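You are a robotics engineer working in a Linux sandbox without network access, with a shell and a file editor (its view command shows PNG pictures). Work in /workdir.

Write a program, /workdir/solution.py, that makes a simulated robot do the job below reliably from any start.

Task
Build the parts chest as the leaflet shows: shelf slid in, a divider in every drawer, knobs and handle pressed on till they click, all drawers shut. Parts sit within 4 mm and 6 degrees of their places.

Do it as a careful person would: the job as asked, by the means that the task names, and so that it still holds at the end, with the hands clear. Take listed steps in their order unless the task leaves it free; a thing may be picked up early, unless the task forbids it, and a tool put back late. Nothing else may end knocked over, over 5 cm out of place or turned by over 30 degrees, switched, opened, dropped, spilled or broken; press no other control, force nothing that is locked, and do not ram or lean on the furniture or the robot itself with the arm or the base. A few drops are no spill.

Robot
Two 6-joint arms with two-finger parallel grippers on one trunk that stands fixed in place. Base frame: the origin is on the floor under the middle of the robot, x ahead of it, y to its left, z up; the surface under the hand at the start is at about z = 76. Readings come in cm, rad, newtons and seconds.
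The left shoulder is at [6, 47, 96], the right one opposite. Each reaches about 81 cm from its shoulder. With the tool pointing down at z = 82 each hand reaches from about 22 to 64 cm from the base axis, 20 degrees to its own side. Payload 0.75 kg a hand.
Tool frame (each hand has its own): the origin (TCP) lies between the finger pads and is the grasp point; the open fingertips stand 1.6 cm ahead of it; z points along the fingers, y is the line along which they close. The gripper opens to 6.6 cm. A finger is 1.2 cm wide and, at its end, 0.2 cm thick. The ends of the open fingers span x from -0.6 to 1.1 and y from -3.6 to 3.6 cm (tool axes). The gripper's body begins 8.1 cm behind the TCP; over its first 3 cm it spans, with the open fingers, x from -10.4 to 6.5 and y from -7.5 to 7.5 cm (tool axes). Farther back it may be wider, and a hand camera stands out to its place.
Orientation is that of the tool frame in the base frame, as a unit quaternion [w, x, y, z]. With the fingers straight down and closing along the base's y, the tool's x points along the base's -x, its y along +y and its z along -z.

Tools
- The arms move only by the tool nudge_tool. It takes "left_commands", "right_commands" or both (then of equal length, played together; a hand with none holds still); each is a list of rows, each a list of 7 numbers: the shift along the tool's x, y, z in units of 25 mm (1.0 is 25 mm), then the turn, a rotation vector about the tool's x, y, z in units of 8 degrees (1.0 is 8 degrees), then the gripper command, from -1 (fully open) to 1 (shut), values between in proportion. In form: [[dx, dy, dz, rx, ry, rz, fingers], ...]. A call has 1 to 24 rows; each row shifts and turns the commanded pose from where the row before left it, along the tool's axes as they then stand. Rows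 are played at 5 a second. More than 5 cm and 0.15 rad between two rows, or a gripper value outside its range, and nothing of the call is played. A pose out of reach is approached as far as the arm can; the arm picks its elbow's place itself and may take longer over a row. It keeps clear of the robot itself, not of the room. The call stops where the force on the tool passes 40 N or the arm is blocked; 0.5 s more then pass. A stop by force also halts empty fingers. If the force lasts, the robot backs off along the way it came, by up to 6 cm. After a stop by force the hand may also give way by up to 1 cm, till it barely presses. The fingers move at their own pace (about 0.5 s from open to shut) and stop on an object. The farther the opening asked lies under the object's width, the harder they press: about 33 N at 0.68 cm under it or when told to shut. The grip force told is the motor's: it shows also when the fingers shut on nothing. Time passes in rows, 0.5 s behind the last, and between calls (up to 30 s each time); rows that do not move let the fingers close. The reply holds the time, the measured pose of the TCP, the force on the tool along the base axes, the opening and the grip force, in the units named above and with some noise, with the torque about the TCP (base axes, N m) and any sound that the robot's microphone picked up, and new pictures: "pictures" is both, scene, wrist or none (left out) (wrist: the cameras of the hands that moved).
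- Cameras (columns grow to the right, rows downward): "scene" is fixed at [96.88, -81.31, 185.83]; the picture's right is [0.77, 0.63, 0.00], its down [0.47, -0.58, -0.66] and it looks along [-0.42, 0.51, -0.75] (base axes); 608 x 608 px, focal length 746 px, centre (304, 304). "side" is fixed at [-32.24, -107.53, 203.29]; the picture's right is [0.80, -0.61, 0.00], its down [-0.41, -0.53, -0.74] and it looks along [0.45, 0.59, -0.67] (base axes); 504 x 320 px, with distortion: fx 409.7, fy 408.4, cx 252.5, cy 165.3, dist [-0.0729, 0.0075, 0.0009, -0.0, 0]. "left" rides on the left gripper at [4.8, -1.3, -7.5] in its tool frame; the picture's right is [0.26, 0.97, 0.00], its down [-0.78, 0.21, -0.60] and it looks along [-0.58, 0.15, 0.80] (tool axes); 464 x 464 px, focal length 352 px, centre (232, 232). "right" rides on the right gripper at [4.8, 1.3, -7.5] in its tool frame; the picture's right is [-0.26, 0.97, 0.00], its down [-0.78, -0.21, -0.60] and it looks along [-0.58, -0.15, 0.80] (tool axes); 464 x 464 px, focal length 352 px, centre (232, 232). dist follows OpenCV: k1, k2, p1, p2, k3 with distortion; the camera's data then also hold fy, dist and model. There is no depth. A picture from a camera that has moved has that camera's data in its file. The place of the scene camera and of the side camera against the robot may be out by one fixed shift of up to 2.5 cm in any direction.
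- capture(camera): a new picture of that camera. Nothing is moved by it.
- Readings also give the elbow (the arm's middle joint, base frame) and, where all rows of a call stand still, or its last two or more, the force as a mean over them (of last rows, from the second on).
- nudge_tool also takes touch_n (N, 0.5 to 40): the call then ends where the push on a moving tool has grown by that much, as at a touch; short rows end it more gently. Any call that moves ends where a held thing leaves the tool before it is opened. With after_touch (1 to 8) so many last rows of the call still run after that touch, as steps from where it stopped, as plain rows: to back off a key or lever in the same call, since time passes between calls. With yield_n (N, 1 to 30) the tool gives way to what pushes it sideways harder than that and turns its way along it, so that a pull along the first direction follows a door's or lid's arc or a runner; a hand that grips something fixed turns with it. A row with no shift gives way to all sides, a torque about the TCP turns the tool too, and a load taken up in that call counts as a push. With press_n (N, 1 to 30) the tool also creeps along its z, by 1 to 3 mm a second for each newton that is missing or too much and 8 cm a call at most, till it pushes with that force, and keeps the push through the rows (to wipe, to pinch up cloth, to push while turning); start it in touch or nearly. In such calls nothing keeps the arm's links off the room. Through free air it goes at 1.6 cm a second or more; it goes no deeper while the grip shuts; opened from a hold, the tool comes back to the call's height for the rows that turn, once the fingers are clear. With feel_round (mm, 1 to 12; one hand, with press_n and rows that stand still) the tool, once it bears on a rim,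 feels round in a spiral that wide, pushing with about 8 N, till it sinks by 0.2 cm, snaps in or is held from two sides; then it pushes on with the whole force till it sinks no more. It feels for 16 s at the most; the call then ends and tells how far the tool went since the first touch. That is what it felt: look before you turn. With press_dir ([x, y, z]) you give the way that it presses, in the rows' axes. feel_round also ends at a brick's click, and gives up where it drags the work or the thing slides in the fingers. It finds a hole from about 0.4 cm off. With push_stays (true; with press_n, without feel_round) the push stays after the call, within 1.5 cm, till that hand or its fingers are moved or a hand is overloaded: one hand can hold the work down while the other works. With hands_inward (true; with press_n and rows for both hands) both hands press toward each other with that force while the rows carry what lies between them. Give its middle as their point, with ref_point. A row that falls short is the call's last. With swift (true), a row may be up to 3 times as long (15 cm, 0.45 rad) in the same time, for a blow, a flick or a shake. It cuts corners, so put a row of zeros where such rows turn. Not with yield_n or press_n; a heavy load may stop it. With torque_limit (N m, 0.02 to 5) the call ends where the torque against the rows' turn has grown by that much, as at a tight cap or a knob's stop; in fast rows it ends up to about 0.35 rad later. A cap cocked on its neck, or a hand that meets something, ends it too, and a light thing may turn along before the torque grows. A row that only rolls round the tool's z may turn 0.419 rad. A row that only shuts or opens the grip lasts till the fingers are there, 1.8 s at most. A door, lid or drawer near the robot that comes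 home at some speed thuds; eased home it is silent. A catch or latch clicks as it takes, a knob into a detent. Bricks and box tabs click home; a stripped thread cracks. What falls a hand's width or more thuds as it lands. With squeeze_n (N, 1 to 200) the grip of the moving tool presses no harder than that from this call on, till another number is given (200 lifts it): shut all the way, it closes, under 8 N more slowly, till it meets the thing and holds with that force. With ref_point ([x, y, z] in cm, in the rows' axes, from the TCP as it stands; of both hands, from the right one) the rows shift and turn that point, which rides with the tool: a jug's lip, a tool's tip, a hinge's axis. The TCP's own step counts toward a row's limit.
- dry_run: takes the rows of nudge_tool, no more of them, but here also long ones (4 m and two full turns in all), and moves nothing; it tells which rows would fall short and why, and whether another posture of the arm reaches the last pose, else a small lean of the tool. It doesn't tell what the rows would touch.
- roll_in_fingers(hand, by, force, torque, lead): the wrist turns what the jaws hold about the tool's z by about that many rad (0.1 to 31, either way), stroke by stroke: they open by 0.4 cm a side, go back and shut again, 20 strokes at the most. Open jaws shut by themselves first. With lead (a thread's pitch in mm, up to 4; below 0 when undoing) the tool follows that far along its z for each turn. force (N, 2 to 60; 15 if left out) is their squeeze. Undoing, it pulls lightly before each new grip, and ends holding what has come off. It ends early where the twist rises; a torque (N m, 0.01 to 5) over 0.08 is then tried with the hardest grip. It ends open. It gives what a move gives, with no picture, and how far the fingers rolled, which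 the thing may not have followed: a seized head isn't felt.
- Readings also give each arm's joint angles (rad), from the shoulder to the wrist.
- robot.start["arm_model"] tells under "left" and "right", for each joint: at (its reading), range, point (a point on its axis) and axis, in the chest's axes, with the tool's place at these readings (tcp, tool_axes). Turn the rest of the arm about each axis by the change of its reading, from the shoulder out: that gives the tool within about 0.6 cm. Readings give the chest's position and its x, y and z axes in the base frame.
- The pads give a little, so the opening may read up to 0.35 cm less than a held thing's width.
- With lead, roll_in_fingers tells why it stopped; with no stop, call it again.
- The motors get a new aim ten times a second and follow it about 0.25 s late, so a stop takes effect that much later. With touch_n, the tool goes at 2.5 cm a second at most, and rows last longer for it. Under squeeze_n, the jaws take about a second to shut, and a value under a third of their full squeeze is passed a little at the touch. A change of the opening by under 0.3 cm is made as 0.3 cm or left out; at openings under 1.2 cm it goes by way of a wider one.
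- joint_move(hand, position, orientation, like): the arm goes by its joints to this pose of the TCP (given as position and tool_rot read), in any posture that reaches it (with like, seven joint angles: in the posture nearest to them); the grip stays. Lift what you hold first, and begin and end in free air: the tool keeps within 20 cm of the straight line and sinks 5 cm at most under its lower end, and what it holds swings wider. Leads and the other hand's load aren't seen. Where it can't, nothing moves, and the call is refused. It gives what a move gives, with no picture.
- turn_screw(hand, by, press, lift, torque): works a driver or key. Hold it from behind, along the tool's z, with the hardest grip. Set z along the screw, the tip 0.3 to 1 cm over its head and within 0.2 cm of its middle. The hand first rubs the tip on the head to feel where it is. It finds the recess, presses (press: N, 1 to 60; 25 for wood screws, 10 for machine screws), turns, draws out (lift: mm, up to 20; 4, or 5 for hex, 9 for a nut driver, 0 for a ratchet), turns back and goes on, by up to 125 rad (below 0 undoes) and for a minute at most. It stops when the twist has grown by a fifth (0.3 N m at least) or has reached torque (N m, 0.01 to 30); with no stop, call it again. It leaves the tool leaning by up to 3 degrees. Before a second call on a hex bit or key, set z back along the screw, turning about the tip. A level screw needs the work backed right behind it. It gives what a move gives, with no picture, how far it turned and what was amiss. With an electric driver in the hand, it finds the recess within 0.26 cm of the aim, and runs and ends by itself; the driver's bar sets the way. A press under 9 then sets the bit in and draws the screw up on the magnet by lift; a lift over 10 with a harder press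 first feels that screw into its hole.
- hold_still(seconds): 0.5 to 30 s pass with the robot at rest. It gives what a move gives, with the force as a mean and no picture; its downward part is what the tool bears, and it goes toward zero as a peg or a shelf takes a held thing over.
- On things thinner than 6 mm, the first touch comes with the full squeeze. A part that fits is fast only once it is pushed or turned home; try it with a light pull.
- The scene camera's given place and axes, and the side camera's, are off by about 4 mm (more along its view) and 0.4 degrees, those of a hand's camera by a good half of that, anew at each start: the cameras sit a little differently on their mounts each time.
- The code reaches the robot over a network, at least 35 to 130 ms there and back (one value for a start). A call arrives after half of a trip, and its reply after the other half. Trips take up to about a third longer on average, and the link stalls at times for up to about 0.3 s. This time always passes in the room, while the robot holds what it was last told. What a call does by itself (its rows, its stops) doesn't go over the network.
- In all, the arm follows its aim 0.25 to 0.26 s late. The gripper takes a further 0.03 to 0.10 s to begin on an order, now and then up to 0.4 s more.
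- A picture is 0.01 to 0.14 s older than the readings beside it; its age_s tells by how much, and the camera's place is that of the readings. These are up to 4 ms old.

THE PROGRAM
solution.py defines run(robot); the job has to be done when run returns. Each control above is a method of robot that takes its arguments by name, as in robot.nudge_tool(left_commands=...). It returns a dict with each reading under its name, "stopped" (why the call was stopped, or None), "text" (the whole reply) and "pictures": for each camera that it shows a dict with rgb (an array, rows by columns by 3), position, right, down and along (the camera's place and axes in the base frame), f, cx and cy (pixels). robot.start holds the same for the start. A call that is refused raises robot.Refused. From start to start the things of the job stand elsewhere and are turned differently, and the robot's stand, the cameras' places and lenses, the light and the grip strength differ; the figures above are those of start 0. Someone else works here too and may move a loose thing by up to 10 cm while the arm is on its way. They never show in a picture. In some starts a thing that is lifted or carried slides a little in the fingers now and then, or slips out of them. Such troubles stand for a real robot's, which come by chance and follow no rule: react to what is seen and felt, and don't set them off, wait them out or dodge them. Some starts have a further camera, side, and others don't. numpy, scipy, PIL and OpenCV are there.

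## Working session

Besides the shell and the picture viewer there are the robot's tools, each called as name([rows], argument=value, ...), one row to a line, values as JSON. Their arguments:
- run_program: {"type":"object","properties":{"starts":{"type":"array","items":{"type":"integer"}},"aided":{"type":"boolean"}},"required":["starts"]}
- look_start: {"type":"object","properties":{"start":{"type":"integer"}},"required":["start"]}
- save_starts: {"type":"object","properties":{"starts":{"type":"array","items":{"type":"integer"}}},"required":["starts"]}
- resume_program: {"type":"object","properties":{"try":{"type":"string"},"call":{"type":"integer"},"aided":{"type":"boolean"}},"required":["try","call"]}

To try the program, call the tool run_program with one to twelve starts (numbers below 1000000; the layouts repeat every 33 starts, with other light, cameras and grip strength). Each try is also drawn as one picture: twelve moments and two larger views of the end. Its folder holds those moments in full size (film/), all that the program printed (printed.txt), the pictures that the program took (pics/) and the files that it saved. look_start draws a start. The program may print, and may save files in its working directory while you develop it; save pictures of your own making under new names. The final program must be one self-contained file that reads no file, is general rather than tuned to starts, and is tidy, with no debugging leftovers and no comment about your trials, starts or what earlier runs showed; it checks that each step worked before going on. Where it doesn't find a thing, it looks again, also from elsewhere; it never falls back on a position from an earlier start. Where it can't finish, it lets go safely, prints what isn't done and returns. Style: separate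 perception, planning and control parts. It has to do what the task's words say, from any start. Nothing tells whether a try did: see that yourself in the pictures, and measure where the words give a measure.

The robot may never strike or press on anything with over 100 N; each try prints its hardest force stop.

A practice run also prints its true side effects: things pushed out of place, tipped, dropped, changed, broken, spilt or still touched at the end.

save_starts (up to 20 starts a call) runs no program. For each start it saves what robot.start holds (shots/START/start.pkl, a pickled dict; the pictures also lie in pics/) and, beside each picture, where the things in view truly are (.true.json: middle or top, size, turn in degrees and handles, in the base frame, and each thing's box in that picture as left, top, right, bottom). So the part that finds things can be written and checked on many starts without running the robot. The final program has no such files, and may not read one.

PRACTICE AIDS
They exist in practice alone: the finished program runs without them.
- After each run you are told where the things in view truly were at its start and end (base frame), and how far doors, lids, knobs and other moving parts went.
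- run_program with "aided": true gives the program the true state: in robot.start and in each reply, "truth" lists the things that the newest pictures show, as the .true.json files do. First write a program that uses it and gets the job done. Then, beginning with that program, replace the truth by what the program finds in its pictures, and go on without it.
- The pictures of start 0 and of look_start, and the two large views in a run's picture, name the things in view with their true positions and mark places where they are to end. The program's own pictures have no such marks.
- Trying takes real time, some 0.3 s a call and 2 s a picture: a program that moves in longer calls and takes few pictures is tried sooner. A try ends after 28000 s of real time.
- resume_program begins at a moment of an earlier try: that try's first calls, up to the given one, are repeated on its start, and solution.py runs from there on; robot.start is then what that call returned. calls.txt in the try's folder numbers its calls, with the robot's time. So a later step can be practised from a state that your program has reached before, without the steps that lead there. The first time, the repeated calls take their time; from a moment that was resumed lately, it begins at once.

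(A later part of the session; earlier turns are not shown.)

```bash
cd /workdir/dev; cat src/52_grips.py src/55_routes.py
```

```text
# ---------------------------------------------------------------------------
# Planning: the ways to hold each part
# ---------------------------------------------------------------------------


class Grip:
    """The tool's pose in a part's frame, given by the fingertips' place and angles in degrees.

    The hand may lean at the approach; the part then rights itself in the fingers.
    They close to the width, or to at most the slack more.
    """

    def __init__(self, tips, yaw, pitch, width, opening, cost=0.0, lean=0.0, slack=0.0, resting=np.eye(4)):
        self.pose, self.approach = (inverse(resting) @ pose(tips, tool_axes(yaw * DEG, pitch * DEG, angle * DEG))
                                    @ pose(-FINGERTIP) for angle in (0, lean))
        self.tips, self.yaw, self.pitch, self.lean = np.array(tips, float), yaw, pitch, lean
        self.width, self.slack, self.opening, self.cost = width, slack, opening, cost

    def price(self, arm):
        return self.cost + 1.5 * arm.setbacks[self]


def lowest_tips(pitch, gap):
    """The height of the fingertips' middle when their lower corner is a gap above a surface."""
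    return gap + 0.5 * abs(math.sin(pitch * DEG))


CASE_GRIPS = [Grip((0, y, CASE_TOP + lowest_tips(pitch, 0.05)), yaw, pitch, 1.4, 3.2,
                   pitch / 25 + abs(math.cos(yaw * DEG)))
              for y in (-SOCKET_Y, SOCKET_Y) for yaw in np.add.outer((0, 180), (0, 45, 67.5, 90, 112.5, 135)).flat
              for pitch in (0, 20, 35)]

SHELF_GRIPS = [Grip((x * math.cos(yaw * DEG), y, SHELF_PLATE + lowest_tips(pitch, 0.15 + abs(lean) / 60)), yaw, pitch,
                    0.12, 2.0, abs(lean) / 2.5 + abs(x) / 5 + 2 * (pitch > 45), lean, abs(lean) / 35)
               for y in (-RIB_Y, RIB_Y) for yaw in (0, 180) for lean in (0, -8, 8, -16, 16, -24, 24, -31, 31)
               for x, pitch in ((0, 0), (0, 20), (0, 40), (-2.7, 25), (-2.7, 40), (-2.7, 50))
               if abs(lean) < 20 or pitch < 30]

DIVIDER_GRIPS = [Grip((0, 0, DIVIDER_TOP - 1.1), yaw, pitch, 0.16, 1.8, pitch / 20)
                 for yaw in (90, -90) for pitch in (0, 15, 30)]

DRAWER_GRIPS = [Grip((x * math.cos(yaw * DEG), 0, z), yaw, pitch, 5.1, 6.2, abs(x) / 5 + (z > 2) * 2 + (pitch < 0))
                for yaw in (0, 180) for z in (1.4, 2.4)
                for x, pitch in ((2.3, -20), (2.3, 0), (0, 0), (0.5, 20), (1, 40), (-2.6, 25), (-2.6, 42))]

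SPARE_GRIPS = [Grip((x * math.cos(yaw * DEG), 0, 1.4), yaw, pitch, 5.1, 6.2, 3)
               for yaw in (0, 180) for x, pitch in ((-2.6, 13), (-1.2, 22), (0.5, 30), (2, 35))]

# To slide a drawer in, the camera has to look toward the case
SLIDING_GRIPS = [grip for grip in DRAWER_GRIPS if grip.yaw == 0]

WALL_GRIPS = [Grip((x, math.sin(yaw * DEG), DRAWER_TOP - 1.1), yaw, pitch, 0.12, 2.0, 7)
              for x in (-4.1, 4.1) for yaw in (-90, 90) for pitch in (0, 25, 45)]
TUMBLED_GRIPS = [Grip(Z * (outline.high[2] - 1.8), yaw, pitch, 2 * outline.high[1], 2 * outline.high[1] + 1.1, 2,
                      resting=frame) for frame, outline in TUMBLES for yaw in (0, 180) for pitch in (0, 20)]


def knob_grip(yaw, pitch, opening, cost, gap=0.2, slack=0.0):
    middle = -X * (1.1 - 0.65 * abs(math.sin(yaw * DEG)))
    ahead = 0.4 * math.sin(pitch * DEG) * rot_z(yaw * DEG)[:, 0]
    tips = middle + ahead + Z * (lowest_tips(pitch, gap) - KNOB_RADIUS)
    return Grip(tips, yaw, pitch, KNOB_RADIUS * 2, opening, cost, slack=slack)


KNOB_GRIPS = [knob_grip(yaw, pitch, opening, (pitch < 0) + (opening < 3))
              for yaw in (0, 180) for pitch in (-20, 0, 22, 40) for opening in (3.2, 2.4)]
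ROUGH_KNOB_GRIPS = ([knob_grip(yaw, pitch, 3.4, 3 + pitch / 20 + 2 * (yaw % 90 == 60), slack=0.9)
                     for yaw in range(0, 360, 30) if yaw % 180 for pitch in (0, 25, 40, 49)]
                    + [knob_grip(yaw, 49, 3.2, 3) for yaw in (0, 180)]
                    + [knob_grip(yaw, pitch, 1.9, 6, gap=0.5) for yaw in (0, 180) for pitch in (0, 20)])

LEG_GRIPS = [Grip((BAR_Z - 0.95 + 0.35 * math.sin(pitch * DEG), y, lowest_tips(pitch, 0.05)), yaw,
                  pitch * math.cos(yaw * DEG), 0.95, 2.0, (25 - pitch) / 10, resting=HANDLE_LYING)
             for y in (-SOCKET_Y, SOCKET_Y) for yaw in (0, 180) for pitch in (15, 25)]
LYING_GRIPS = ([Grip((0, y, lowest_tips(pitch, 0.05)), yaw, pitch, 0.93, 2.4, abs(y) / 2 + pitch / 20,
                     resting=HANDLE_LYING)
                for y in (-1.8, 0, 1.8) for yaw in (-90, 90) for pitch in (0, 20, 40)]
               + [Grip((BAR_Z - 0.95 + 0.35 * math.sin(pitch * DEG) * math.cos(yaw * DEG), y, lowest_tips(pitch, 0.05)),
                       yaw, pitch, 0.95, 2.0, 2 + pitch / 20, slack=0.2, resting=HANDLE_LYING)
                  for y in (-SOCKET_Y, SOCKET_Y) for yaw in (0, 180) for pitch in (0, 20, 40)])
BAR_GRIPS = [Grip((0, 0, BAR_Z - 0.9), yaw, pitch, 0.93, 2.6, abs(pitch) / 20)
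             for yaw in (-90, 90) for pitch in (-15, 0, 15, 30)]

GRIPS = {CASE: CASE_GRIPS, SHELF: SHELF_GRIPS, DIVIDER: DIVIDER_GRIPS, DRAWER: DRAWER_GRIPS + SPARE_GRIPS,
         KNOB: KNOB_GRIPS + ROUGH_KNOB_GRIPS, HANDLE: LEG_GRIPS + LYING_GRIPS + BAR_GRIPS}
STANCES = {KNOB: [pose(Z * KNOB_RADIUS)], HANDLE: [HANDLE_LYING, HANDLE_STANDING]}

# Where the shut fingertips bear on a part to push it home
PUSHES = {SHELF: [Grip((-4.7, y, -0.4), 0, pitch, 0, 0, abs(pitch - 36) / 10)
                  for y in (-RIB_Y, RIB_Y) for pitch in (36, 45)],
          DRAWER: [Grip((-DRAWER_END - KNOB_LENGTH - 0.4, 0, 1.5), 0, pitch, 0, 0, abs(pitch - 36) / 10)
                   for pitch in (36, 45)],
          DIVIDER: [Grip(Z * DIVIDER_TOP, yaw, pitch, 0, 0, pitch / 10) for yaw in (0, 180) for pitch in (0, 15)],
          HANDLE: [Grip(Z * BAR_Z - WIRE_RADIUS * tool_axes(yaw * DEG, pitch * DEG)[:, 2], yaw, pitch, 0, 0,
                        abs(pitch) / 8 + abs(lean) / 15, lean)
                   for yaw in (0, 180) for pitch in (-10, 0, 10, 20) for lean in (0, -20, 20, -35, 35)]}


def grips_for(thing):
    """A drawer can also be taken by an end wall that has no knob."""
    walls = [grip for grip in WALL_GRIPS if thing.shape is DRAWER and (grip.tips[0] > 0 or not thing.parts(KNOB))]
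    return GRIPS[thing.shape] + walls + TUMBLED_GRIPS * thing.askew
# ---------------------------------------------------------------------------
# Planning: routes by which parts get from grip to grip
# ---------------------------------------------------------------------------

HOVER = 3.5
MOVE_PRICE = 8.0


class NoWay(Failure):
    """Planning finds no way."""


def movable(thing):
    return thing.shape in PARTS and thing.shape is not DIVIDER and not thing.parts(DRAWER)


def hovering(tools, height=HOVER, up=Z):
    """The poses from which the hand goes down to these."""
    return shifted(tools, height * (0.5 * up - 0.5 * tools[..., :3, 2]))


def clearing_height(thing, grip):
    """The height of hovering at which the fingertips are just above the thing that they are to take."""
    return 3.8 if thing.shape is DRAWER and grip.width > 1 else 1.9


def pose_costs(arm, relief, tools, opening):
    """What it costs a hand to come down to each pose."""
    costs = arm.strain(tools)
    reached = np.flatnonzero(costs < np.inf)
    above = hovering(tools[reached])
    costs[reached] = np.maximum(costs[reached], arm.strain(above)) + relief.crowding(tools[reached], opening)
    costs[reached[~relief.clears_hand(above, opening, 0.4)]] = np.inf
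    return costs


def putting_costs(arm, relief, tools, opening):
    """A thing is not put where a hand could only just take it again, and rather where it can come straight down."""
    costs = pose_costs(arm, relief, tools, opening)
    good = np.flatnonzero(costs < 7)
    costs[costs >= 7] = np.inf
    costs[good] += np.minimum(arm.strain(shifted(tools[good], 7 * Z)) / 4, 3)
    return costs


def grip_costs(arm, relief, frames, grips):
    """A table of costs, with a row for each frame of the part and a column for each grip."""
    return np.stack([pose_costs(arm, relief, frames @ grip.approach, grip.opening) + grip.price(arm)
                     for grip in grips], 1)


def way_costs(ways, relief, frames):
    """For each frame of a part, the costs of the ways (arm, grip, cost of going on) to take it."""
    return np.stack([pose_costs(arm, relief, frames @ grip.approach, grip.opening) + grip.price(arm) + onward
                     for arm, grip, onward in ways], 1)


def readiness(ways, relief, frames):
    return way_costs(ways, relief, frames).min(1)


def away_from(places, reach):
    def worth(relief, frames):
        gaps = np.min([np.linalg.norm(frames[:, :2, 3] - place[:2, 3], axis=1) for place in places], axis=0)
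        return np.where(gaps > reach, 0.0, np.inf)
    return worth


def before_case(case, points):
    """Which points lie in the space before the case's front, where parts are slid in."""
    local = apply(inverse(case), points)
    return (local[..., 0] < 0) & (local[..., 0] > -21) & (np.abs(local[..., 1]) < 12.5)


def stances(thing):
    """The ways in which a thing can rest, the one nearest to its present attitude first."""
    tumbled = [frame for frame, _ in TUMBLES if thing.askew and frame[2, :3] @ thing.frame[2, :3] > 0.9]
    return sorted(STANCES.get(thing.shape, [np.eye(4)]) + tumbled, key=lambda frame: -frame[2, :3] @ thing.frame[2, :3])


def free_spots(world, relief, thing, postures, step=2.0):
    """Frames at which a thing can rest in some stances on the bare bench; tight, far or hindering ones cost more."""
    places = np.stack(np.meshgrid(np.arange(world.edge + 3, 68, step), np.arange(-62, 62, step)), -1).reshape(-1, 2)
    places = np.c_[places, np.zeros(len(places))]
    places = places[relief.under(places, 1.0) == 0]
    frames = np.vstack([shifted(np.tile(flat_pose(0, 0, yaw * DEG) @ stance, (len(places), 1, 1)), places)
                        for stance in postures for yaw in range(0, 360, 15 if thing.shape is CASE else 30)])
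    points = apply_each(frames, thing.underside)
    free = (points[..., 0].min(1) > world.edge + 1.0) & (relief.under(points, 0.8).max(1) == 0)
    frames, points = frames[free], points[free]
    costs = (2.5 * (relief.under(points, 2.0).max(1) > 0) + 1.0 * (points[..., 0].min(1) < world.edge + 3)
             + np.linalg.norm(frames[:, :3, 3] - thing.frame[:3, 3], axis=1) * (1 + 2 * len(world.shunned)) / 12)
    for frame in world.shunned:
        costs += 2 * MOVE_PRICE * (np.linalg.norm(frames[:, :2, 3] - frame[:2, 3], axis=1) < 5)
    for case in world.all(CASE):
        if case is not thing:
            costs += 4.0 * before_case(case.frame, points).any(1)
    return frames, costs


def fragility(worth, relief, frames):
    """How much dearer it is to go on from each frame of finite worth if the thing comes to stand a little off it."""
    costs = []
    for x, y, yaw in ((0, 0, 0), (1, 1, 1), (1, -1, -1), (-1, 1, -1), (-1, -1, 1)):
        off = shifted(frames, (0.3 * x, 0.3 * y, 0))
        off[:, :3, :3] = rot_z(1.5 * yaw * DEG) @ frames[:, :3, :3]
        costs.append(worth(relief, off))
    return np.max(costs, axis=0) - costs[0]


def case_touches(cases, points, margins):
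    """Which frames of the case come within their margins of some of the points."""
    local = (points - cases[:, None, :3, 3]) @ cases[:, :3, :3]
    return np.all(np.abs(local) < CASE.high + np.reshape(margins, (-1, 1)), axis=2).any(1)


def passed_over(case, spots, things):
    """Which of the things the case would pass over on its straight way to a spot: a row for each spot."""
    twists = [difference(case.frame, spot) for spot in spots]
    frames = np.array([nudged(case.frame, share * twist) for twist in twists for share in np.arange(1, 12) / 12])
    return np.stack([case_touches(frames, apply(thing.frame, thing.underside), 0.9).reshape(len(spots), -1).any(1)
                     for thing in things], 1)


def crossing_costs(case, spots, things):
    """The case has little to hold it by, so it is kept low: parts are cleared from its way, and the rest shunned."""
    passed = passed_over(case, spots, things)
    fixed = passed[:, [not movable(thing) for thing in things]].sum(1)
    return np.where(fixed < 2, MOVE_PRICE * (passed.sum(1) + 1.5 * fixed), np.inf)


def wrist_turns(arm, start, ends):
    """A cost for each of the ends at which the hand only gets from a start by turning the long way round."""
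    return 2 * MOVE_PRICE * ramp(np.nan_to_num(np.abs(arm.solve(ends)[:, 5] - arm.solve(start)[5])), 2.8, 4.5)


def plan_move(arms, world, thing, worth):
    """The first move (arm, grip, spot) of the cheapest route to a good place, or None to leave the thing be.

    worth gives the cost of going on from each of an array of frames, among the things of a relief.
    """
    relief = Relief(world, thing)
    unlucky = MOVE_PRICE * max(0, thing.setbacks - 2)
    staying = worth(relief, thing.frame[None])[0] + unlucky
    if staying < MOVE_PRICE:
        return None
    holds = [(arm, grip) for arm in arms for grip in grips_for(thing)]
    taking = np.array([grip_costs(arm, relief, thing.frame[None], [grip])[0, 0] for arm, grip in holds])
    spots, spot_costs = free_spots(world, relief, thing, stances(thing)[:1 + thing.askew])
    near = np.linalg.norm(spots[:, :2, 3] - thing.frame[:2, 3], axis=1) < 4
    to_go = direct = worth(relief, spots) + spot_costs + MOVE_PRICE + unlucky * near

    def costs_at(chosen, wanted):
        table = np.full((len(spots), len(holds)), np.inf)
        for index in np.flatnonzero(wanted):
            arm, grip = holds[index]
            table[chosen, index] = putting_costs(arm, relief, spots[chosen] @ grip.pose, grip.opening) + grip.price(arm)
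        return table

    totals = taking + costs_at(to_go < np.inf, taking < np.inf) + to_go[:, None]
    if min(staying, np.min(totals, initial=np.inf)) > 2.5 * MOVE_PRICE and taking.min() < np.inf:
        costs = costs_at(slice(None), (taking < np.inf) | [grip.cost < 3 or thing.askew for _, grip in holds])
        for _ in range(3):
            onward = np.min(costs + to_go[:, None], axis=0, initial=np.inf)
            to_go = np.minimum(to_go, np.min(costs + onward, axis=1) + spot_costs + MOVE_PRICE)
        totals = taking + costs + to_go[:, None]
    least = np.min(totals, axis=1, initial=np.inf)
    if np.any(least < staying):
        final = to_go[least.argmin()] == direct[least.argmin()]
        rivals = np.flatnonzero((to_go == direct) & (least < staying) if final else least < least.min() + MOVE_PRICE)
        rivals = rivals[np.argsort(least[rivals])[:400 if thing.shape is CASE else 150]]
        spots, totals = spots[rivals], totals[rivals]
        if final:
            most = np.inf if thing.shape is CASE else 3 * MOVE_PRICE
            totals += np.minimum(fragility(worth, relief, spots), most)[:, None]
        if thing.shape is CASE:
            totals += crossing_costs(thing, spots, relief.things)[:, None]
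            totals += np.stack([wrist_turns(arm, thing.frame @ grip.pose, spots @ grip.pose) for arm, grip in holds], 1)
        spot, hold = np.unravel_index(totals.argmin(), totals.shape)
        log("plan", thing.shape.name, round(staying, 1), round(least.min(), 1), round(totals.min(), 1), final, len(rivals))
        if totals[spot, hold] < staying:
            return (*holds[hold], spots[spot])
    if staying == np.inf:
        raise NoWay(f"no way to bring the {thing.shape.name} where it is needed")
    return None


def taking_cost(arms, world, thing):
    relief = Relief(world, thing)
    return min(grip_costs(arm, relief, thing.frame[None], grips_for(thing)).min() for arm in arms)


def reaching_points(arms, relief, thing, most=12):
    """For each of the best ways to take a thing, the points that the hand fills as it comes down, and their radii."""
    ways = [(arm, grip, 0.0) for arm in arms for grip in grips_for(thing)]
    costs = way_costs(ways, relief, thing.frame[None])[0]
    tools = [(thing.frame @ ways[index][1].approach, ways[index][1].opening)
             for index in np.argsort(costs) if costs[index] < np.inf]
    return [body_balls(None, tool, opening) for tool, opening in tools[:most] + tools[most::4]]


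def in_the_way(cases, reaches, margin):
    """Which frames of the case leave none of these ways to take a thing."""
    blocked = np.ones(len(cases), bool)
    for centres, radii in reaches:
        blocked[blocked] = case_touches(cases[blocked], centres, margin + radii)
    return blocked


def plan_room(arms, world, thing, others, plan):
    """One of some others that hinders a plan for a thing, and the worth of the places that it might go to.

    They are thought away, first singly and then more and more, until the plan works; those that
    are hemmed in themselves come late, and the case last.
    """
    cases = [other for other in others if other.shape is CASE]
    others = sorted(set(others) - set(cases), key=lambda other: distance(other.frame, thing.frame))
    handy = [other for other in others if taking_cost(arms, world, other) < np.inf]
    others = handy + [other for other in others if other not in handy]
    heaps = [others[:count + 1] for count in range(len(others))]
    trial = copy.copy(world)
    for gone in [[other] for other in handy] + heaps + [heap + [case] for case in cases for heap in ([], others)]:
        trial.things = [kept for kept in world.things if kept not in gone]
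        with contextlib.suppress(NoWay):
            move, other = plan(trial), gone[-1]
            reaches = reaching_points(arms, Relief(trial, thing), thing) if other.shape is CASE else []
            if reaches and in_the_way(other.frame[None], reaches, 0.7)[0]:
                return other, lambda relief, frames: np.where(in_the_way(frames, reaches, 2.0), np.inf, 0.0)
            places = [thing.frame, other.frame] + ([move[2]] if move else [])
            return other, away_from(places, 5 + thing.radius + other.radius)
    raise NoWay(f"no way to bring the {thing.shape.name} where it is needed")


def plan_clearing(arms, world, case, spot):
    """A part that lies in the case's way to a spot and can be moved, and the worth of places for it; or None."""
    parts = [thing for thing in world.things if movable(thing) and thing is not case]
    for part in itertools.compress(parts, passed_over(case, [spot], parts)[0] if parts else ()):
        worth = away_from(np.linspace(case.frame, spot, 5), 1.5 + case.radius + part.radius)
        with contextlib.suppress(NoWay):
            if plan_move(arms, world, part, worth):
                return part, worth
    return None


def setting_down(frames, hold, opening):
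    """Tool poses at which a held thing rests at these frames, or as near as the bench lets the fingers go."""
    tools = frames @ inverse(hold)
    lowest = apply_each(tools, finger_points(round(opening, 1)))[..., 2].min(1)
    return shifted(tools, np.maximum(TABLE_Z + 0.03 - lowest, 0)[:, None] * Z)


def plan_put(arm, world, thing, hold, opening, worth):
    """The best spot at which a hand can put down what it holds."""
    relief = Relief(world, thing)
    spots, costs = free_spots(world, relief, thing, stances(thing))
    putting = pose_costs(arm, relief, setting_down(spots, hold, opening), opening)
    costs += putting + 3 * MOVE_PRICE * (putting > 7) + MOVE_PRICE * thing.askew * (spots[:, 2, 2] < UPRIGHT)
    good = np.flatnonzero(costs < np.inf)
    if not len(good):
        raise NoWay(f"no room to put down the {thing.shape.name}")
    if worth:
        costs[good] += np.minimum(worth(relief, spots[good]), 3 * MOVE_PRICE)
    return spots[costs.argmin()]
```

```bash
cd /workdir/dev; sed -n 1,165p src/45_finding.py; cat src/40_edges.py
```

```text
# ---------------------------------------------------------------------------
# Perception: finding things by their colour in charts of the bench
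# ---------------------------------------------------------------------------

WHOLE_BENCH = np.array([(30.0, -76.0), (86.0, 68.0)])


class Chart:
    """Several views laid over each other on a level grid; columns run along x and rows along y."""

    def __init__(self, views, area=WHOLE_BENCH, cell=0.35):
        self.views, self.corner, self.cell = views, np.array(area[0], float), cell
        self.size = tuple(int(count) for count in (area[1] - self.corner) / cell)
        self.places = self.corner + cell * np.stack(np.meshgrid(*map(np.arange, self.size)), -1)

    def cell_at(self, frame):
        return tuple(np.round((frame[:2, 3] - self.corner) / self.cell).astype(int)[::-1])

    def share(self, stuff, height, prior=0.0):
        """How far the views agree that each cell at a height shows a stuff, and the weight of those views."""
        total, weight = np.zeros((2, *self.size[::-1]), np.float32)
        for view in self.views:
            homography = view.level_homography(self.corner, self.cell, TABLE_Z + height)
            columns, rows = (np.arange(count, dtype=np.float32) for count in self.size)
            depth = (homography[2, 0] * columns + homography[2, 2]).astype(np.float32) \
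                + (homography[2, 1] * rows).astype(np.float32)[:, None]
            usable = view.clear if stuff == "green" else view.clear & (view.stuffs["green"] < 128)
            layers = warp(cv2.merge([view.stuffs[stuff] * usable, usable * 255]), homography, self.size)
            sharpness = np.where(depth > 1, 30 / np.maximum(depth, 18), 0) ** 3 / 255
            total += sharpness * layers[..., 0]
            weight += sharpness * layers[..., 1]
        return (total + 0.15 * prior) / (weight + 0.15), weight

    def covered(self, outline):
        cells = np.round((np.asarray(outline)[:, :2] - self.corner) / self.cell * 16).astype(np.int32)
        return cv2.fillConvexPoly(np.zeros(self.size[::-1], np.uint8), cv2.convexHull(cells), 1, shift=4) > 0

    def stencil(self, rectangles, yaw, radius):
        image = np.zeros((2 * radius + 1,) * 2, np.uint8)
        for x0, x1, y0, y1 in rectangles:
            corners = np.array([(x0, y0), (x1, y0), (x1, y1), (x0, y1)]) @ rot_z(yaw)[:2, :2].T
            cv2.fillConvexPoly(image, np.round((corners / self.cell + radius) * 16).astype(np.int32), 255, shift=4)
        return image.astype(np.float32)

    def matches(self, share, inside, around, yaws, apart, most, least=0.3):
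        """The best poses and scores of a pattern that has the stuff inside and none around it."""
        radius = int(np.max(np.hypot(*np.abs(np.array(around)).reshape(-1, 2, 2).max(2).T)) / self.cell) + 2
        best, turned = np.full(share.shape, -1, np.float32), np.zeros(share.shape)
        for yaw in yaws:
            core = self.stencil(inside, yaw, radius)
            rim = np.maximum(self.stencil(around, yaw, radius) - cv2.dilate(core, None), 0)
            score = cv2.filter2D(share, -1, core / core.sum() - rim / rim.sum(), borderType=cv2.BORDER_CONSTANT)
            turned[score > best] = yaw
            best = np.maximum(best, score)
        found = []
        while len(found) < most and best.max() > least:
            cell = np.unravel_index(best.argmax(), best.shape)
            found.append((flat_pose(*self.places[cell], turned[cell]), float(best[cell])))
            best[np.linalg.norm(self.places - self.places[cell], axis=2) < apart] = -1
        return found

    def slabs(self, share, shape, most, least=0.3, rim=1.2, step=7.5):
        """Poses and scores of patches with a shape's outline."""
        x, y = shape.high[:2] - self.cell / 2
        return self.matches(share, [(-x, x, -y, y)], [(-x - rim, x + rim, -y - rim, y + rim)],
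                            np.arange(-90, 90, step) * DEG, 1.8 * min(x, y), most, least)


def around(frame, reach):
    return frame[:2, 3] + np.array([[-reach], [reach]])


def nearest_views(views, frame, count):
    """The views that show a place, the closest first."""
    showing = [view for view in views if view.shows(frame[:3, 3] + Z)]
    return sorted(showing, key=lambda view: np.linalg.norm(view.camera[:3, 3] - frame[:3, 3]))[:count]


def footprint(shape, frame, margin=0.0):
    bounds = zip(shape.low - margin, shape.high + margin)
    return apply(frame, list(itertools.product(*bounds)))[:, :2]


def facing_evidence(thing, frame, views, others):
    """By how many pieces of edge the pictures bear out the marks of the front better than at the other end."""
    marks, chance = (CASE_MARKS, 0.68) if thing.shape is CASE else (DRAWER_MARKS, 0.4)
    for part in thing.parts(DIVIDER) + thing.parts(KNOB):
        marks = marks.joined(part.shape, part.frame[:3, 3])

    def evidence(candidate):
        support, count = edge_support(marks, candidate, views, thing.placed(candidate) + others)
        return (support - chance) * count
    return evidence(frame) - evidence(turned(frame))


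def best_fits(fits, least, most=1, middle=0 * Z, apart=1.3):
    """The frames of the best supported fits whose middles lie apart."""
    frames = []
    for frame, support, count in sorted(fits, key=lambda fit: 2 / (fit[2] + 1) - fit[1]):
        alone = all(distance(frame @ pose(middle), other @ pose(middle)) > apart for other in frames)
        if support > least and count >= 12 and alone:
            frames.append(frame)
    return frames[:most]


def aim_knob(views, middle):
    """The fit of a knob that lies on its side near a place: the red body, and the way its steel pin points."""
    chart = Chart(views, around(pose(middle), 2.6), 0.1)
    red, steel = (chart.share(stuff, middle[2] - TABLE_Z)[0] for stuff in ("red", "steel"))
    centre = middle[:2]
    for reach in (1.6, 1.2):
        weights = red ** 4 * (np.linalg.norm(chart.places - centre, axis=2) < reach) + 1e-9
        centre = np.tensordot(weights, chart.places, 2) / weights.sum()
    offsets = chart.places - centre
    pin = steel ** 2 * (np.abs(np.linalg.norm(offsets, axis=2) - 1.3) < 0.3)
    bearings = np.arctan2(offsets[..., 1], offsets[..., 0])
    yaws = np.arange(0, 360, 6) * DEG
    scores = np.array([np.sum(pin * np.exp(12 * np.cos(bearings - yaw) - 12)) for yaw in yaws])
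    peaks = np.flatnonzero((scores >= np.roll(scores, 1)) & (scores >= np.roll(scores, -1)))
    fits = [fit_edges(KNOB, flat_pose(*centre, yaws[peak], middle[2]) @ pose(X * KNOB_LENGTH / 2),
                      views[:3], level_ways(0.12, 7 * DEG), count=160)
            for peak in sorted(peaks, key=lambda index: -scores[index])[:3]]
    return max(fits, key=lambda fit: fit[1])


def refit_knob(fit, frame, views, ways, others=()):
    """A poor fit of a knob, or a clearly better one in which it has turned or rolled from its frame."""
    middle = frame @ pose(-X * KNOB_LENGTH / 2)
    starts = [turned(middle, yaw * DEG) @ pose(X * KNOB_LENGTH / 2) for yaw in range(30, 360, 30)]
    starts.append(aim_knob(views, middle[:3, 3])[0])
    best = max((fit_edges(KNOB, start, views, ways, others, count=160) for start in starts), key=lambda other: other[1])
    return best if best[1] > fit[1] + 0.06 else fit


class Finder:
    """Searches views of the bench for things, leaving out the places of those that are known."""

    def __init__(self, views, world):
        self.views, self.world, self.chart = views, world, Chart(views)
        self.workspace = self.chart.places[..., 0] < 75

    @property
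    def known(self):
        return self.world.placed()

    def find(self, shape, most):
        searches = {LEAFLET: self.leaflet, CASE: self.case, DRAWER: self.drawers, SHELF: self.shelf, REST: self.rest,
                    HANDLE: self.handle, KNOB: self.knobs, DIVIDER: self.dividers}
        return searches[shape](most) if shape in searches else self.plank(shape)

    def share(self, stuff, height, without=(), margin=0.8, prior=0.0):
        """A stuff's share in the chart, blank under the leaflet and under known things of some shapes."""
        share = self.chart.share(stuff, height, prior)[0]
        for shape, frame in self.known:
            if shape is LEAFLET:
                share[self.chart.covered(apply(frame, [(x, y, 0) for x in (1, 40) for y in (-24, 24)]))] = 0
            elif shape in without:
                share[self.chart.covered(footprint(shape, frame, margin))] = 0
        return share

    def blockers(self, frame):
        return [entry for entry in self.known if entry[0] in (CASE, DRAWER) and distance(entry[1], frame) > 1.5]

    def fit(self, shape, frame, ways, count=4, rounds=(1.0, 0.25)):
        views = nearest_views(self.views, frame @ pose(shape.middle), count)
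# ---------------------------------------------------------------------------
# Perception: fitting a shape's edges to pictures
# ---------------------------------------------------------------------------

PROFILE = np.arange(-40, 41)
RANDOM = np.random.default_rng(0)
BEARINGS = [*np.eye(3), *-np.eye(3), *map(unit, itertools.product((-1, 1), repeat=3))]


class Solids:
    """The boxes of several placed shapes, for rays and distances."""

    def __init__(self, placed):
        placed = list(placed)
        self.centres = np.reshape([point for shape, frame in placed for point in apply(frame, shape.centres)], (-1, 3))
        self.halves = np.reshape([half - shape.inset for shape, _ in placed for half in shape.halves], (-1, 3))
        self.axes = np.reshape([frame[:3, :3] for shape, frame in placed for _ in shape.halves], (-1, 3, 3))

    def local(self, points, chosen=slice(None)):
        return (points[None] - self.centres[chosen, None]) @ self.axes[chosen]

    def hide(self, eye, points, slack=0.04):
        """Which points lie behind a box as seen from the eye."""
        start = self.local(eye[None])
        ways = self.local(points) - start + 1e-9
        halves = np.maximum(self.halves - slack, 0.02)[:, None]
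        first, second = (-halves - start) / ways, (halves - start) / ways
        enter, leave = np.minimum(first, second).max(2), np.maximum(first, second).min(2)
        return np.any((enter < leave) & (enter < 0.995) & (leave > 0), axis=0)


def lump_outlines(lumps, view):
    """Places and spans of the outlines of round bodies; the nearer ones hide the farther."""
    points, spans, hulls = [], [], []
    for lump in sorted(lumps, key=lambda cloud: np.linalg.norm(cloud.mean(0) - view.camera[:3, 3])):
        pixels = view.project(lump)[0].astype(np.float32)
        order = cv2.convexHull(pixels, returnPoints=False).ravel()
        for first, second in zip(order, np.roll(order, 1)):
            middle = tuple(map(float, (pixels[first] + pixels[second]) / 2))
            if all(cv2.pointPolygonTest(hull, middle, True) < -1 for hull in hulls):
                points.append((lump[first] + lump[second]) / 2)
                spans.append(lump[second] - lump[first])
        hulls.append(pixels[order])
    return np.array(points), np.array(spans)


def seen_pieces(shape, frame, view, solids):
    """Places and spans of the pieces of a shape's edges that a picture can show."""
    eye = view.camera[:3, 3]
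    points, spans = apply(frame, shape.points), shape.spans @ frame[:3, :3].T
    across = cross(spans, points - eye)
    points = points + across * (shape.radii / (np.linalg.norm(across, axis=1) + 1e-9))[:, None]
    if shape.lumps:
        outline = lump_outlines([apply(frame, lump) for lump in shape.lumps], view)
        points, spans = np.vstack([points, outline[0]]), np.vstack([spans, outline[1]])
    seen = view.shows(points) | view.shows_in_hand(points)
    seen[seen] = ~solids.hide(eye, points[seen])
    return points[seen], spans[seen]


def edge_profiles(shape, frame, views, others, ways):
    """For each piece of edge: how edge-like the picture is across it, and how the ways of moving shift it.

    Shifts are in steps of the profile, which are a pixel or less apart for small ways.
    """
    solids = Solids(list(others) + [(shape, frame)] * shape.opaque)
    strengths, slopes, steps = [np.zeros((0, len(PROFILE)))], [np.zeros((0, len(ways)))], [np.zeros(0)]
    for view in views:
        points, spans = seen_pieces(shape, frame, view, solids)
        pixels = view.project(points)[0]
        along = view.project(points + spans / 2)[0] - view.project(points - spans / 2)[0]
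        lengths = np.linalg.norm(along, axis=1)
        long = lengths > 1.5
        if not long.any():
            continue
        points, pixels, along = points[long], pixels[long], along[long]
        normals = along[:, ::-1] * (1, -1) / lengths[long, None]
        moves = ways[:, None, :3] + cross(ways[:, None, 3:], (points - frame[:3, 3])[None])
        slope = 100 * np.sum((view.project(points + moves / 100)[0] - pixels) * normals, axis=2).T
        step = np.maximum(0.4, np.linalg.norm(slope, axis=1) * 2.5 / PROFILE[-1])
        samples = (pixels[:, None, None] + (normals * step[:, None])[:, None, None] * PROFILE[:, None]
                   + along[:, None, None] * np.linspace(-0.4, 0.4, 5)[:, None, None]).astype(np.float32)
        samples = samples.reshape(-1, len(PROFILE), 2)
        tones = cv2.remap(view.tones, samples, None, cv2.INTER_LINEAR, borderMode=cv2.BORDER_REPLICATE)
        change = np.gradient(tones.reshape(len(points), 5, -1, 3).mean(1), axis=1)
        contrast = np.linalg.norm(change * shape.emphasis, axis=2) / np.minimum(step, 1.0)[:, None]
        clear = cv2.remap(view.clear, samples, None, cv2.INTER_NEAREST).reshape(len(points), 5, -1).min(1)
        clear[~view.shows(points)] = 1
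        strengths.append(np.where(clear > 0, contrast / (contrast + 0.06), 0.3))
        slopes.append(slope / step[:, None])
        steps.append(step)
    return np.vstack(strengths).astype(np.float32), np.vstack(slopes), np.concatenate(steps)


def sample_profiles(strengths, shifts):
    """Each profile's strength at a number of shifts."""
    rows = np.broadcast_to(np.arange(len(strengths), dtype=np.float32)[:, None], shifts.shape)
    return cv2.remap(strengths, (shifts + PROFILE[-1]).astype(np.float32), np.ascontiguousarray(rows),
                     cv2.INTER_LINEAR, borderMode=cv2.BORDER_REPLICATE)


def best_move(strengths, slopes, count):
    """The mix of the ways of moving that lays the pieces on the strongest edges, by an annealed search."""
    size = slopes.shape[1]
    curvature = slopes.T @ slopes / len(slopes)
    guesses = np.vstack([np.zeros(size), RANDOM.normal(size=(3 * count, size))])
    for blur in (4.0, 2.8, 2.0, 1.4, 1.0, 0.7, 0.4, 0.2, 0.1):
        smooth = cv2.GaussianBlur(strengths, (0, 1), max(blur / 2, 0.5))
        scores = sample_profiles(smooth, slopes @ guesses.T).sum(0) - 0.15 * np.sum(guesses ** 2, axis=1)
        best = guesses[np.argsort(-scores)[:count // 16]]
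        stride = np.linalg.cholesky(np.linalg.inv(curvature * size / blur ** 2 + np.eye(size) * 16 / blur))
        guesses = np.vstack([best, np.repeat(best, 15, axis=0) + RANDOM.normal(size=(15 * len(best), size)) @ stride.T])
    return best.mean(0)


def fit_edges(shape, frame, views, ways, others=(), rounds=(1.0, 0.25), count=320):
    """Lays a shape onto its edges in the pictures.

    ways are the twists, one standard deviation long, by which it may be off. Returns the pose,
    the share of the visible pieces that found an edge, and the number of those pieces.
    """
    ways = np.array(ways, float)
    for scale in rounds:
        strengths, slopes, _ = edge_profiles(shape, frame, views, others, ways * scale)
        if len(slopes) < 6:
            return frame, 0.0, 0
        frame = nudged(frame, best_move(strengths, slopes, count) @ ways * scale)
    return (frame, *edge_support(shape, frame, views, others))


def found_edges(strengths):
    """For each profile, how clearly it has an edge in its middle, from 0 to 1."""
    here = strengths[:, PROFILE[-1] - 2:PROFILE[-1] + 3].max(1)
    return np.clip((here - np.median(strengths, axis=1)) / 0.25, 0, 1)


def edge_support(shape, frame, views, others=()):
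    strengths = edge_profiles(shape, frame, views, others, np.zeros((1, 6)))[0]
    return (float(found_edges(strengths).mean()), len(strengths)) if len(strengths) else (0.0, 0)


def fit_widely(shape, frame, views, ways, others=()):
    """Like fit_edges, but a poor fit is tried again from farther off."""
    fit = fit_edges(shape, frame, views, ways, others)
    if fit[1] >= 0.86 or fit[2] < 12:
        return fit
    _, spreads, axes = np.linalg.svd(np.array(ways)[:, :3])
    wider = [fit_edges(shape, shifted(frame, 3.5 * spreads * bearing @ axes), views, ways, others)
             for bearing in BEARINGS]
    wider.append(fit_edges(shape, frame, views, ways, others, (2.2, 0.6, 0.2), 640))
    return max((wide for wide in wider if wide[1] > fit[1] + 0.08 and wide[2] > 0.6 * fit[2]),
               key=lambda wide: wide[1], default=fit)


def fit_together(sightings):
    """The one mix of ways that best explains several sightings (shape, frame, view, others, ways).

    Each sighting tells how the same ways show in it. Also returns the support and the count of each.
    """
    measured, qualities = [], []
    for shape, frame, view, others, ways in sightings:
        fitted, support, count = fit_widely(shape, frame, [view], np.linalg.qr(ways, mode="r"), others)
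        log("  sighting", shape.name, view.arm.side, dd(frame, fitted), round(support, 2), count)
        shot("s", view, [(shape, fitted)])
        qualities.append((support, count))
        if support > 0.5:
            strengths, slopes, steps = edge_profiles(shape, fitted, [view], others, np.eye(6) / 1000)
            rows = slopes * (1000 / 1.5 * steps * found_edges(strengths))[:, None]
            measured.append((rows @ ways.T, rows @ difference(frame, fitted)))
    mix, trust = np.zeros(len(sightings[0][4])), np.ones(len(measured))
    for _ in range(6):
        mix = np.linalg.solve(np.eye(len(mix)) + sum(t * rows.T @ rows for t, (rows, _) in zip(trust, measured)),
                              0 * mix + sum(t * rows.T @ seen for t, (rows, seen) in zip(trust, measured)))
        trust = [1 / (1 + np.sum((rows @ mix - seen) ** 2) / 10) for rows, seen in measured]
    log("  trust", np.round(trust, 2), round(mix @ mix, 1))
    return mix, qualities


def ways_about(ways, start, end):
    """Twists about one frame's origin, told about another's."""
    ways = np.array(ways, float)
    return np.c_[ways[:, :3] + cross(ways[:, 3:], end[:3, 3] - start[:3, 3]), ways[:, 3:]]


def free_ways(shift, turn):
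    return np.diag([shift] * 3 + [turn] * 3)


def level_ways(shift, turn):
    return [np.r_[X * shift, 0, 0, 0], np.r_[Y * shift, 0, 0, 0], np.r_[0, 0, 0, Z * turn]]


def tilting_ways(lift, tilt):
    return [np.r_[Z * lift, 0, 0, 0], np.r_[0, 0, 0, X * tilt], np.r_[0, 0, 0, Y * tilt]]


def held_ways(shape, tool, frame, slide, swivel):
    """A thing between the pads may slide along them and swivel on them. The handle's rod also rolls between them."""
    x, y, z = tool[:3, :3].T
    turns = [x * DEG, y * swivel, z * DEG]
    if shape is HANDLE:
        rod = max(frame[:3, :3].T, key=lambda axis: abs(axis @ x))
        turns = [1.5 * rod * swivel, 2 * y * swivel, cross(rod, y) * DEG]
    lever = frame[:3, 3] - apply(tool, Z * 0.8)
    return ([np.r_[shift, 0, 0, 0] for shift in (x * slide, y * 0.04, z * slide)]
            + [np.r_[cross(turn, lever), turn] for turn in turns])
```

```bash
cd /workdir/dev; cat src/80_job.py
```

```text
# ---------------------------------------------------------------------------
# Control: the steps of the leaflet
# ---------------------------------------------------------------------------

HOME = 0.25
KNOB_FORCES, HANDLE_FORCES = (7, 13, 16.5, 19), (6, 13, 20, 26, 31, 36)
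PATIENCE, MOST_STEPS = 7, 120


class Builder(Worker):
    """Fits the parts together."""

    def __init__(self, rig):
        super().__init__(rig)
        self.stations = Stations(self.world, self.left.arm, self.right.arm)
        self.checked, self.trouble = False, None

    def loose(self, shape, without=None):
        """The things of a shape that are not fitted anywhere and have no part of some other shape."""
        things = [thing for thing in self.world.all(shape) if not thing.parts(without)]
        if not things:
            raise Failure(f"no {shape.name} is found")
        return things

    @property
    def case(self):
        return self.loose(CASE)[0]

    def choose(self, things, worth):
        """The thing to do a step with. It counts as having failed until the step is done."""
        thing = self.stations.readiest(things, worth)
        thing.setbacks += 1
        return thing

    def gauge(self, part, target, view):
        """Measures how far a part is from being home; returns its target's frame as seen, or None."""
        frame = self.measure(target, view)
        short = fit_seated(part, target, frame, WAYS_IN[part.shape], view)
        if short is None:
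            return None
        part.home = short < HOME and part.shape is not HANDLE
        part.frame = shifted(part.seat, -WAYS_IN[part.shape] * max(short, 0.0))
        return frame

    def push_home(self, part, target):
        """Pushes a part with the shut fingertips until it is seen, or for the handle heard, to be home."""
        ways, unseen = [(arm, push) for arm in self.free_arms for push in PUSHES[part.shape]], 0
        self.open_up(target, lambda relief, frames: push_costs(ways, part, relief, frames).min(1))
        for aside in (0, 0, 2.3, -2.3, 0):
            costs = push_costs(ways, part, self.relief(target), target.frame[None])[0]
            if costs.min() == np.inf:
                raise NoWay(f"no way to push the {part.shape.name} home")
            arm, push = ways[costs.argmin()]
            hand = self.rig.hands[arm.side]
            log("PUSH HOME", part.shape.name, hand.side, push.yaw, push.pitch, push.lean, costs.min())
            lookout = target.frame @ push_poses(part, push)[0]
            frame = self.gauge(part, target, self.travel_and_look(hand, lookout, FULL_OPENING))
            if part.home:
                return
            if frame is None:
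                arm.setbacks[push] += 1
                unseen += 1
                if unseen == 3:
                    self.world.unfit(part, target)
                    break
                continue
            frame = frame @ pose(Y * aside * (part.shape is HANDLE))
            lookout, start, end = (frame @ tool for tool in push_poses(part, push))
            hand.open_to(0)
            hand.steer(start, 0.12, 4)
            if part.shape is HANDLE:
                hand.bear([shifted(start, -0.6 * Z)], 0.5)
                part.home = self.press([hand], -Z, apply(hand.tool, FINGERTIP), HANDLE_FORCES)
            else:
                hand.bear([end], 0.5)
                log("pushed", dd(end, hand.tool))
            part.frame = part.seat
            hand.follow([straight(hand.tool, start, 2.0), straight(start, lookout, 2.0)])
            if part.home:
                return
        raise Failure(f"the {part.shape.name} does not go home")

    def slide_in(self, hand, seat, entry, slant=0.0):
        """Sets the part in a hand into the case's front, as deep as the fingers can follow."""
        part, case = hand.held, self.case
        docking = Docking(self, hand, case, slanted(part.shape, seat, slant), X, X * part.shape.high[0])
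        mouth = mouth_depth(part.shape, seat)
        self.travel(hand, docking.goal(entry[0][2] * Z - X * (mouth + 1.6)))
        if part.shape is SHELF:
            side = self.other(hand).arm.sign
            sights = [(CASE_FRONT - back, side * 8.2, seat[2, 3] + z) for back in (0.1, 1.5) for z in (0.7, 2, 3.5)]
            docking.post_watcher([-X * mouth, -X * 2], sights, [(1, -0.5 * side, -0.5)])
        docking.enter(mouth, entry, 0.5)
        docking.seat, short = seat, shortfall(seat @ inverse(hand.hold), hand.grip.opening)
        stops = [entry[-1][2] * (Z + share * Z) / 2 - X * (short + share * (mouth - entry[-1][0] - short))
                 for share in np.linspace(0.9, 0, 10)]
        stops = list(itertools.takewhile(docking.reaches, stops))
        docking.move(*stops[:1], *stops[1:][-1:])
        docking.sight(0.25)
        log("SLID", docking.offset(), -short)
        if -docking.offset()[0] > mouth - part.shape.high[0] - 0.5:
            raise Failure(f"the {part.shape.name} sticks in the case")
        docking.leave(-docking.offset()[0], *np.array([(-0.2, 0, 1.0), (-3.0, 0, 3.0)]) @ case.frame[:3, :3].T)

    def set_upright(self, drawer):
        self.shift(drawer, lambda relief, frames: np.where(frames[:, 2, 2] < UPRIGHT, np.inf, 0.0))

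    def fit_shelf(self):
        """Afterward the bench is looked over again, for what the shelf and the case have hidden."""
        shelf, case = self.loose(SHELF)[0], self.case
        case.setbacks += 1
        self.shift(case, self.stations.case_for_shelf)
        hand = self.fetch(shelf, self.stations.shelf_ways(self.relief(case, shelf), case))
        if hand.grip.yaw:
            hand.hold = turned(hand.hold)
        self.slide_in(hand, SHELF_SEAT, SHELF_ENTRY)
        self.regroup()

    def divider_ways(self, hand):
        """The divider that the hand holds or can best take, and the ways to take it."""
        if hand.held:
            return hand.held, [(hand.arm, hand.grip, 0.0)]
        divider = self.choose(self.loose(DIVIDER), lambda relief, frames: np.full(1, np.inf))
        costs = grip_costs(hand.arm, self.relief(divider), divider.frame[None], DIVIDER_GRIPS)[0]
        if costs.min() == np.inf:
            self.make_room_at(divider, functools.partial(readiness, [(hand.arm, grip, 0.0) for grip in DIVIDER_GRIPS]))
        return divider, finite_ways(hand.arm, DIVIDER_GRIPS, costs)

    def store_drawers(self):
        """Clears the middle of the bench of the drawers that wait for their knobs."""
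        for drawer in self.world.all(DRAWER):
            if drawer.fitted and not drawer.parts(KNOB) and drawer.frame[1, 3] < STORE_Y - 2:
                self.shift(drawer, self.stations.stored(self.stations.holding_ways))

    def fit_divider(self):
        hand = self.right
        self.store_drawers()
        divider, ways = self.divider_ways(hand)
        if not ways:
            return

        def worth(relief, frames):
            return self.stations.dividing_costs(ways, relief, frames).min(1)

        drawer = self.choose(self.loose(DRAWER, DIVIDER), worth)
        self.shift(drawer, worth)
        relief = self.relief(drawer, divider)
        if not hand.held:
            self.take(hand, divider, ways[self.stations.dividing_costs(ways, relief, drawer.frame[None]).argmin()][1])
        seat = twins(DIVIDER_SEAT)[divider_costs(hand.arm, relief, drawer.frame[None], hand.grip).argmin()]
        mouth = DRAWER_TOP - GROOVE[2]
        docking = Docking(self, hand, drawer, seat, -Z, 0 * Z)
        self.travel(hand, docking.goal(Z * (mouth + 1.5)))
        sights = [(GROOVE[0] + x, y, DRAWER_TOP + 0.2) for x in (-0.5, 0.5) for y in (-2.4, 0, 2.4)]
        docking.post_watcher([Z * mouth, 0 * Z], sights, [(1, 0, -0.7), (-1, 0, -0.7)])
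        evidence = [facing_evidence(drawer, docking.anchor if view.arm is hand.arm else drawer.frame, [view],
                                    self.blockers(view, drawer)) for view in docking.sight(0.3)]
        log("FACING", np.round(evidence, 1))
        if sum(evidence) < 0:
            drawer.frame, docking.anchor, docking.seat = map(turned, (drawer.frame, docking.anchor, seat))
        docking.enter(mouth, [0.35 * Z, -1.3 * Z], 0.25)
        docking.move(-Z * 0.05, step=0.5)
        log("DOWN", docking.offset())
        docking.leave(HOME, hovering(hand.tool)[:3, 3] - hand.tool[:3, 3])
        self.gauge(divider, drawer, self.rig.views(hand.open_to(FULL_OPENING, pictures="wrist"))[0])

    def fit_knob(self):
        stations = self.stations
        for_holding = functools.partial(readiness, stations.holding_ways)
        for_pressing = functools.partial(readiness, stations.knob_ways)
        drawer = self.choose(self.loose(DRAWER, KNOB), for_holding)
        self.shift(drawer, for_holding)
        knob = self.choose(self.loose(KNOB), for_pressing)
        self.shift(knob, for_pressing)
        self.shift(drawer, for_holding)
        presser = self.fetch(knob, stations.knob_ways)
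        holder, grip = self.best_way(drawer, stations.holding_ways)
        frame, seat = plan_meeting(holder.arm, presser.arm, self.relief(drawer), grip.pose, presser.grip.pose)
        log("MEET", desc(frame), dd(KNOB_SEAT, seat))
        waiting = frame @ seat @ presser.grip.pose
        self.travel(presser, shifted(waiting, Y * (-18 - waiting[1, 3]) + Z))
        self.take(holder, drawer, grip)
        self.check_hold(holder, self.travel_and_look(holder, frame @ inverse(holder.hold)))
        docking = Docking(self, presser, drawer, seat, X, X * PIN_LENGTH)
        self.travel(presser, docking.goal(-X * 4))
        docking.sight(0.25)
        docking.steer(-X * (PIN_LENGTH + 1.5))
        for _ in docking.attempts(PIN_LENGTH, [-0.35 * X, 0.6 * X], 0.3):
            if docking.press(KNOB_FORCES, 5 * DEG):
                break
            fingers = apply(inverse(presser.hold), finger_points(round(presser.opening, 1)))
            if fingers[np.abs(fingers[:, 2]) < 2.5, 0].max() > 0:
                raise Failure("the knob has slid too far back between the fingers")
        docking.seat = KNOB_SEAT
        docking.leave(0, Z - 5 * drawer.frame[:3, 0])
        self.park(presser)
        self.put_down(holder, stations.stored(stations.sliding_ways))

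    def fit_drawer(self):
        case = self.case
        if not case.parts(DRAWER):
            self.shift(case, self.stations.case_for_drawers)
        for part in case.fitted:
            if not part.home:
                return self.push_home(part, case)
        bay = next(bay for bay in BAYS if all(part.seat is not bay for part in case.fitted))
        ways = self.stations.bay_ways(self.relief(case), case, bay)
        if not ways:
            return self.open_up(case, lambda relief, frames: slide_costs(
                self.left.arm, relief, frames, DRAWER, [bay], SLIDING_GRIPS).min(1))
        drawer = self.choose(self.loose(DRAWER), functools.partial(readiness, ways))
        self.slide_in(self.fetch(drawer, ways), bay, *bay_entry(bay))

    def fit_handle(self):
        handle, case = self.loose(HANDLE)[0], self.case
        self.open_up(case, self.stations.case_for_handle)
        relief = self.relief(handle)
        hand = self.fetch(handle, self.stations.handle_ways(relief, case))
        seat = twins(HANDLE_SEAT)[handle_costs(hand.arm, relief, case.frame[None], hand.grip).argmin()]
        docking = Docking(self, hand, case, seat, -Z, *[(0, y, -HANDLE_PIN) for y in (-SOCKET_Y, SOCKET_Y)])
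        self.travel(hand, docking.goal(Z * 3))
        sights = [(x, y, SOCKET_TOP + 0.4) for x in (-0.6, 0.6) for y in (-SOCKET_Y, SOCKET_Y)]
        gripped = np.sign((seat @ inverse(hand.hold))[1, 3])
        docking.post_watcher([Z, 0 * Z], sights, [(x, gripped, -0.65) for x in (-0.5, 0.5)])
        docking.sight(0.3)
        docking.enter(HANDLE_PIN, [0.35 * Z, -0.5 * Z], 0.35)
        clicked = docking.press(HANDLE_FORCES[:2])
        back = -hand.tool[:3, 2]
        docking.leave(0 if clicked else HOME, 2 * back * (1, 1, 0), Z + 4.5 * back)

    def check_drawers(self):
        """Has every drawer looked at once more."""
        for drawer in self.case.parts(DRAWER):
            drawer.home = False
        self.checked = True

    def undone(self):
        """The steps that are left, each with its name, in the leaflet's order."""
        holders = self.world.things + self.world.lost
        holders += [part for thing in holders for part in thing.parts(DRAWER)]
        steps = [("setting a drawer upright", functools.partial(self.set_upright, thing))
                 for thing in self.world.things if thing.askew and thing not in self.held]
        for shape, step in ((SHELF, self.fit_shelf), (DIVIDER, self.fit_divider), (KNOB, self.fit_knob),
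                            (DRAWER, self.fit_drawer), (HANDLE, self.fit_handle)):
            fitted = [(part, target) for target in holders for part in target.parts(shape)]
            steps += [(f"pushing a {shape.name} home", functools.partial(self.push_home, part, target))
                      for part, target in fitted if not part.home and not part.shaken]
            steps += [(f"fitting a {shape.name}", step)] * (STOCK[shape] - len(fitted))
        return steps + [("checking that the drawers are shut", self.check_drawers)] * (not self.checked)

    def build(self):
        """Does the steps one by one. After a failure it looks the bench over and goes on from what it finds."""
        failures, recovery = 0, self.survey
        for _ in range(MOST_STEPS):
            if not self.undone() or failures >= PATIENCE:
                return
            try:
                if recovery:
                    recovery()
                _, step = self.undone()[0]
                log("=====", _)
                step()
                failures, recovery = 0, None
                self.forget_setbacks()
            except MISHAPS as mishap:
                log("FAILURE", mishap, where(), "" if isinstance(mishap, Failure) else "NUMERIC")
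                failures, self.trouble = failures + 1, mishap
                recovery = self.regroup if self.world.edge else self.survey

    def forget_setbacks(self):
        self.world.shunned.clear()
        for hand in self.hands:
            hand.arm.setbacks.clear()
        for thing in self.world.things:
            thing.setbacks = 0


def run(robot):
    builder = Builder(Rig(robot))
    builder.build()
    builder.let_go()
    left = collections.Counter(name for name, _ in builder.undone())
    if left:
        print("Not done:", ", ".join(f"{name} ({count})" for name, count in left.items()))
        print("Last trouble:", builder.trouble)
    else:
        print("The chest is built.")
```

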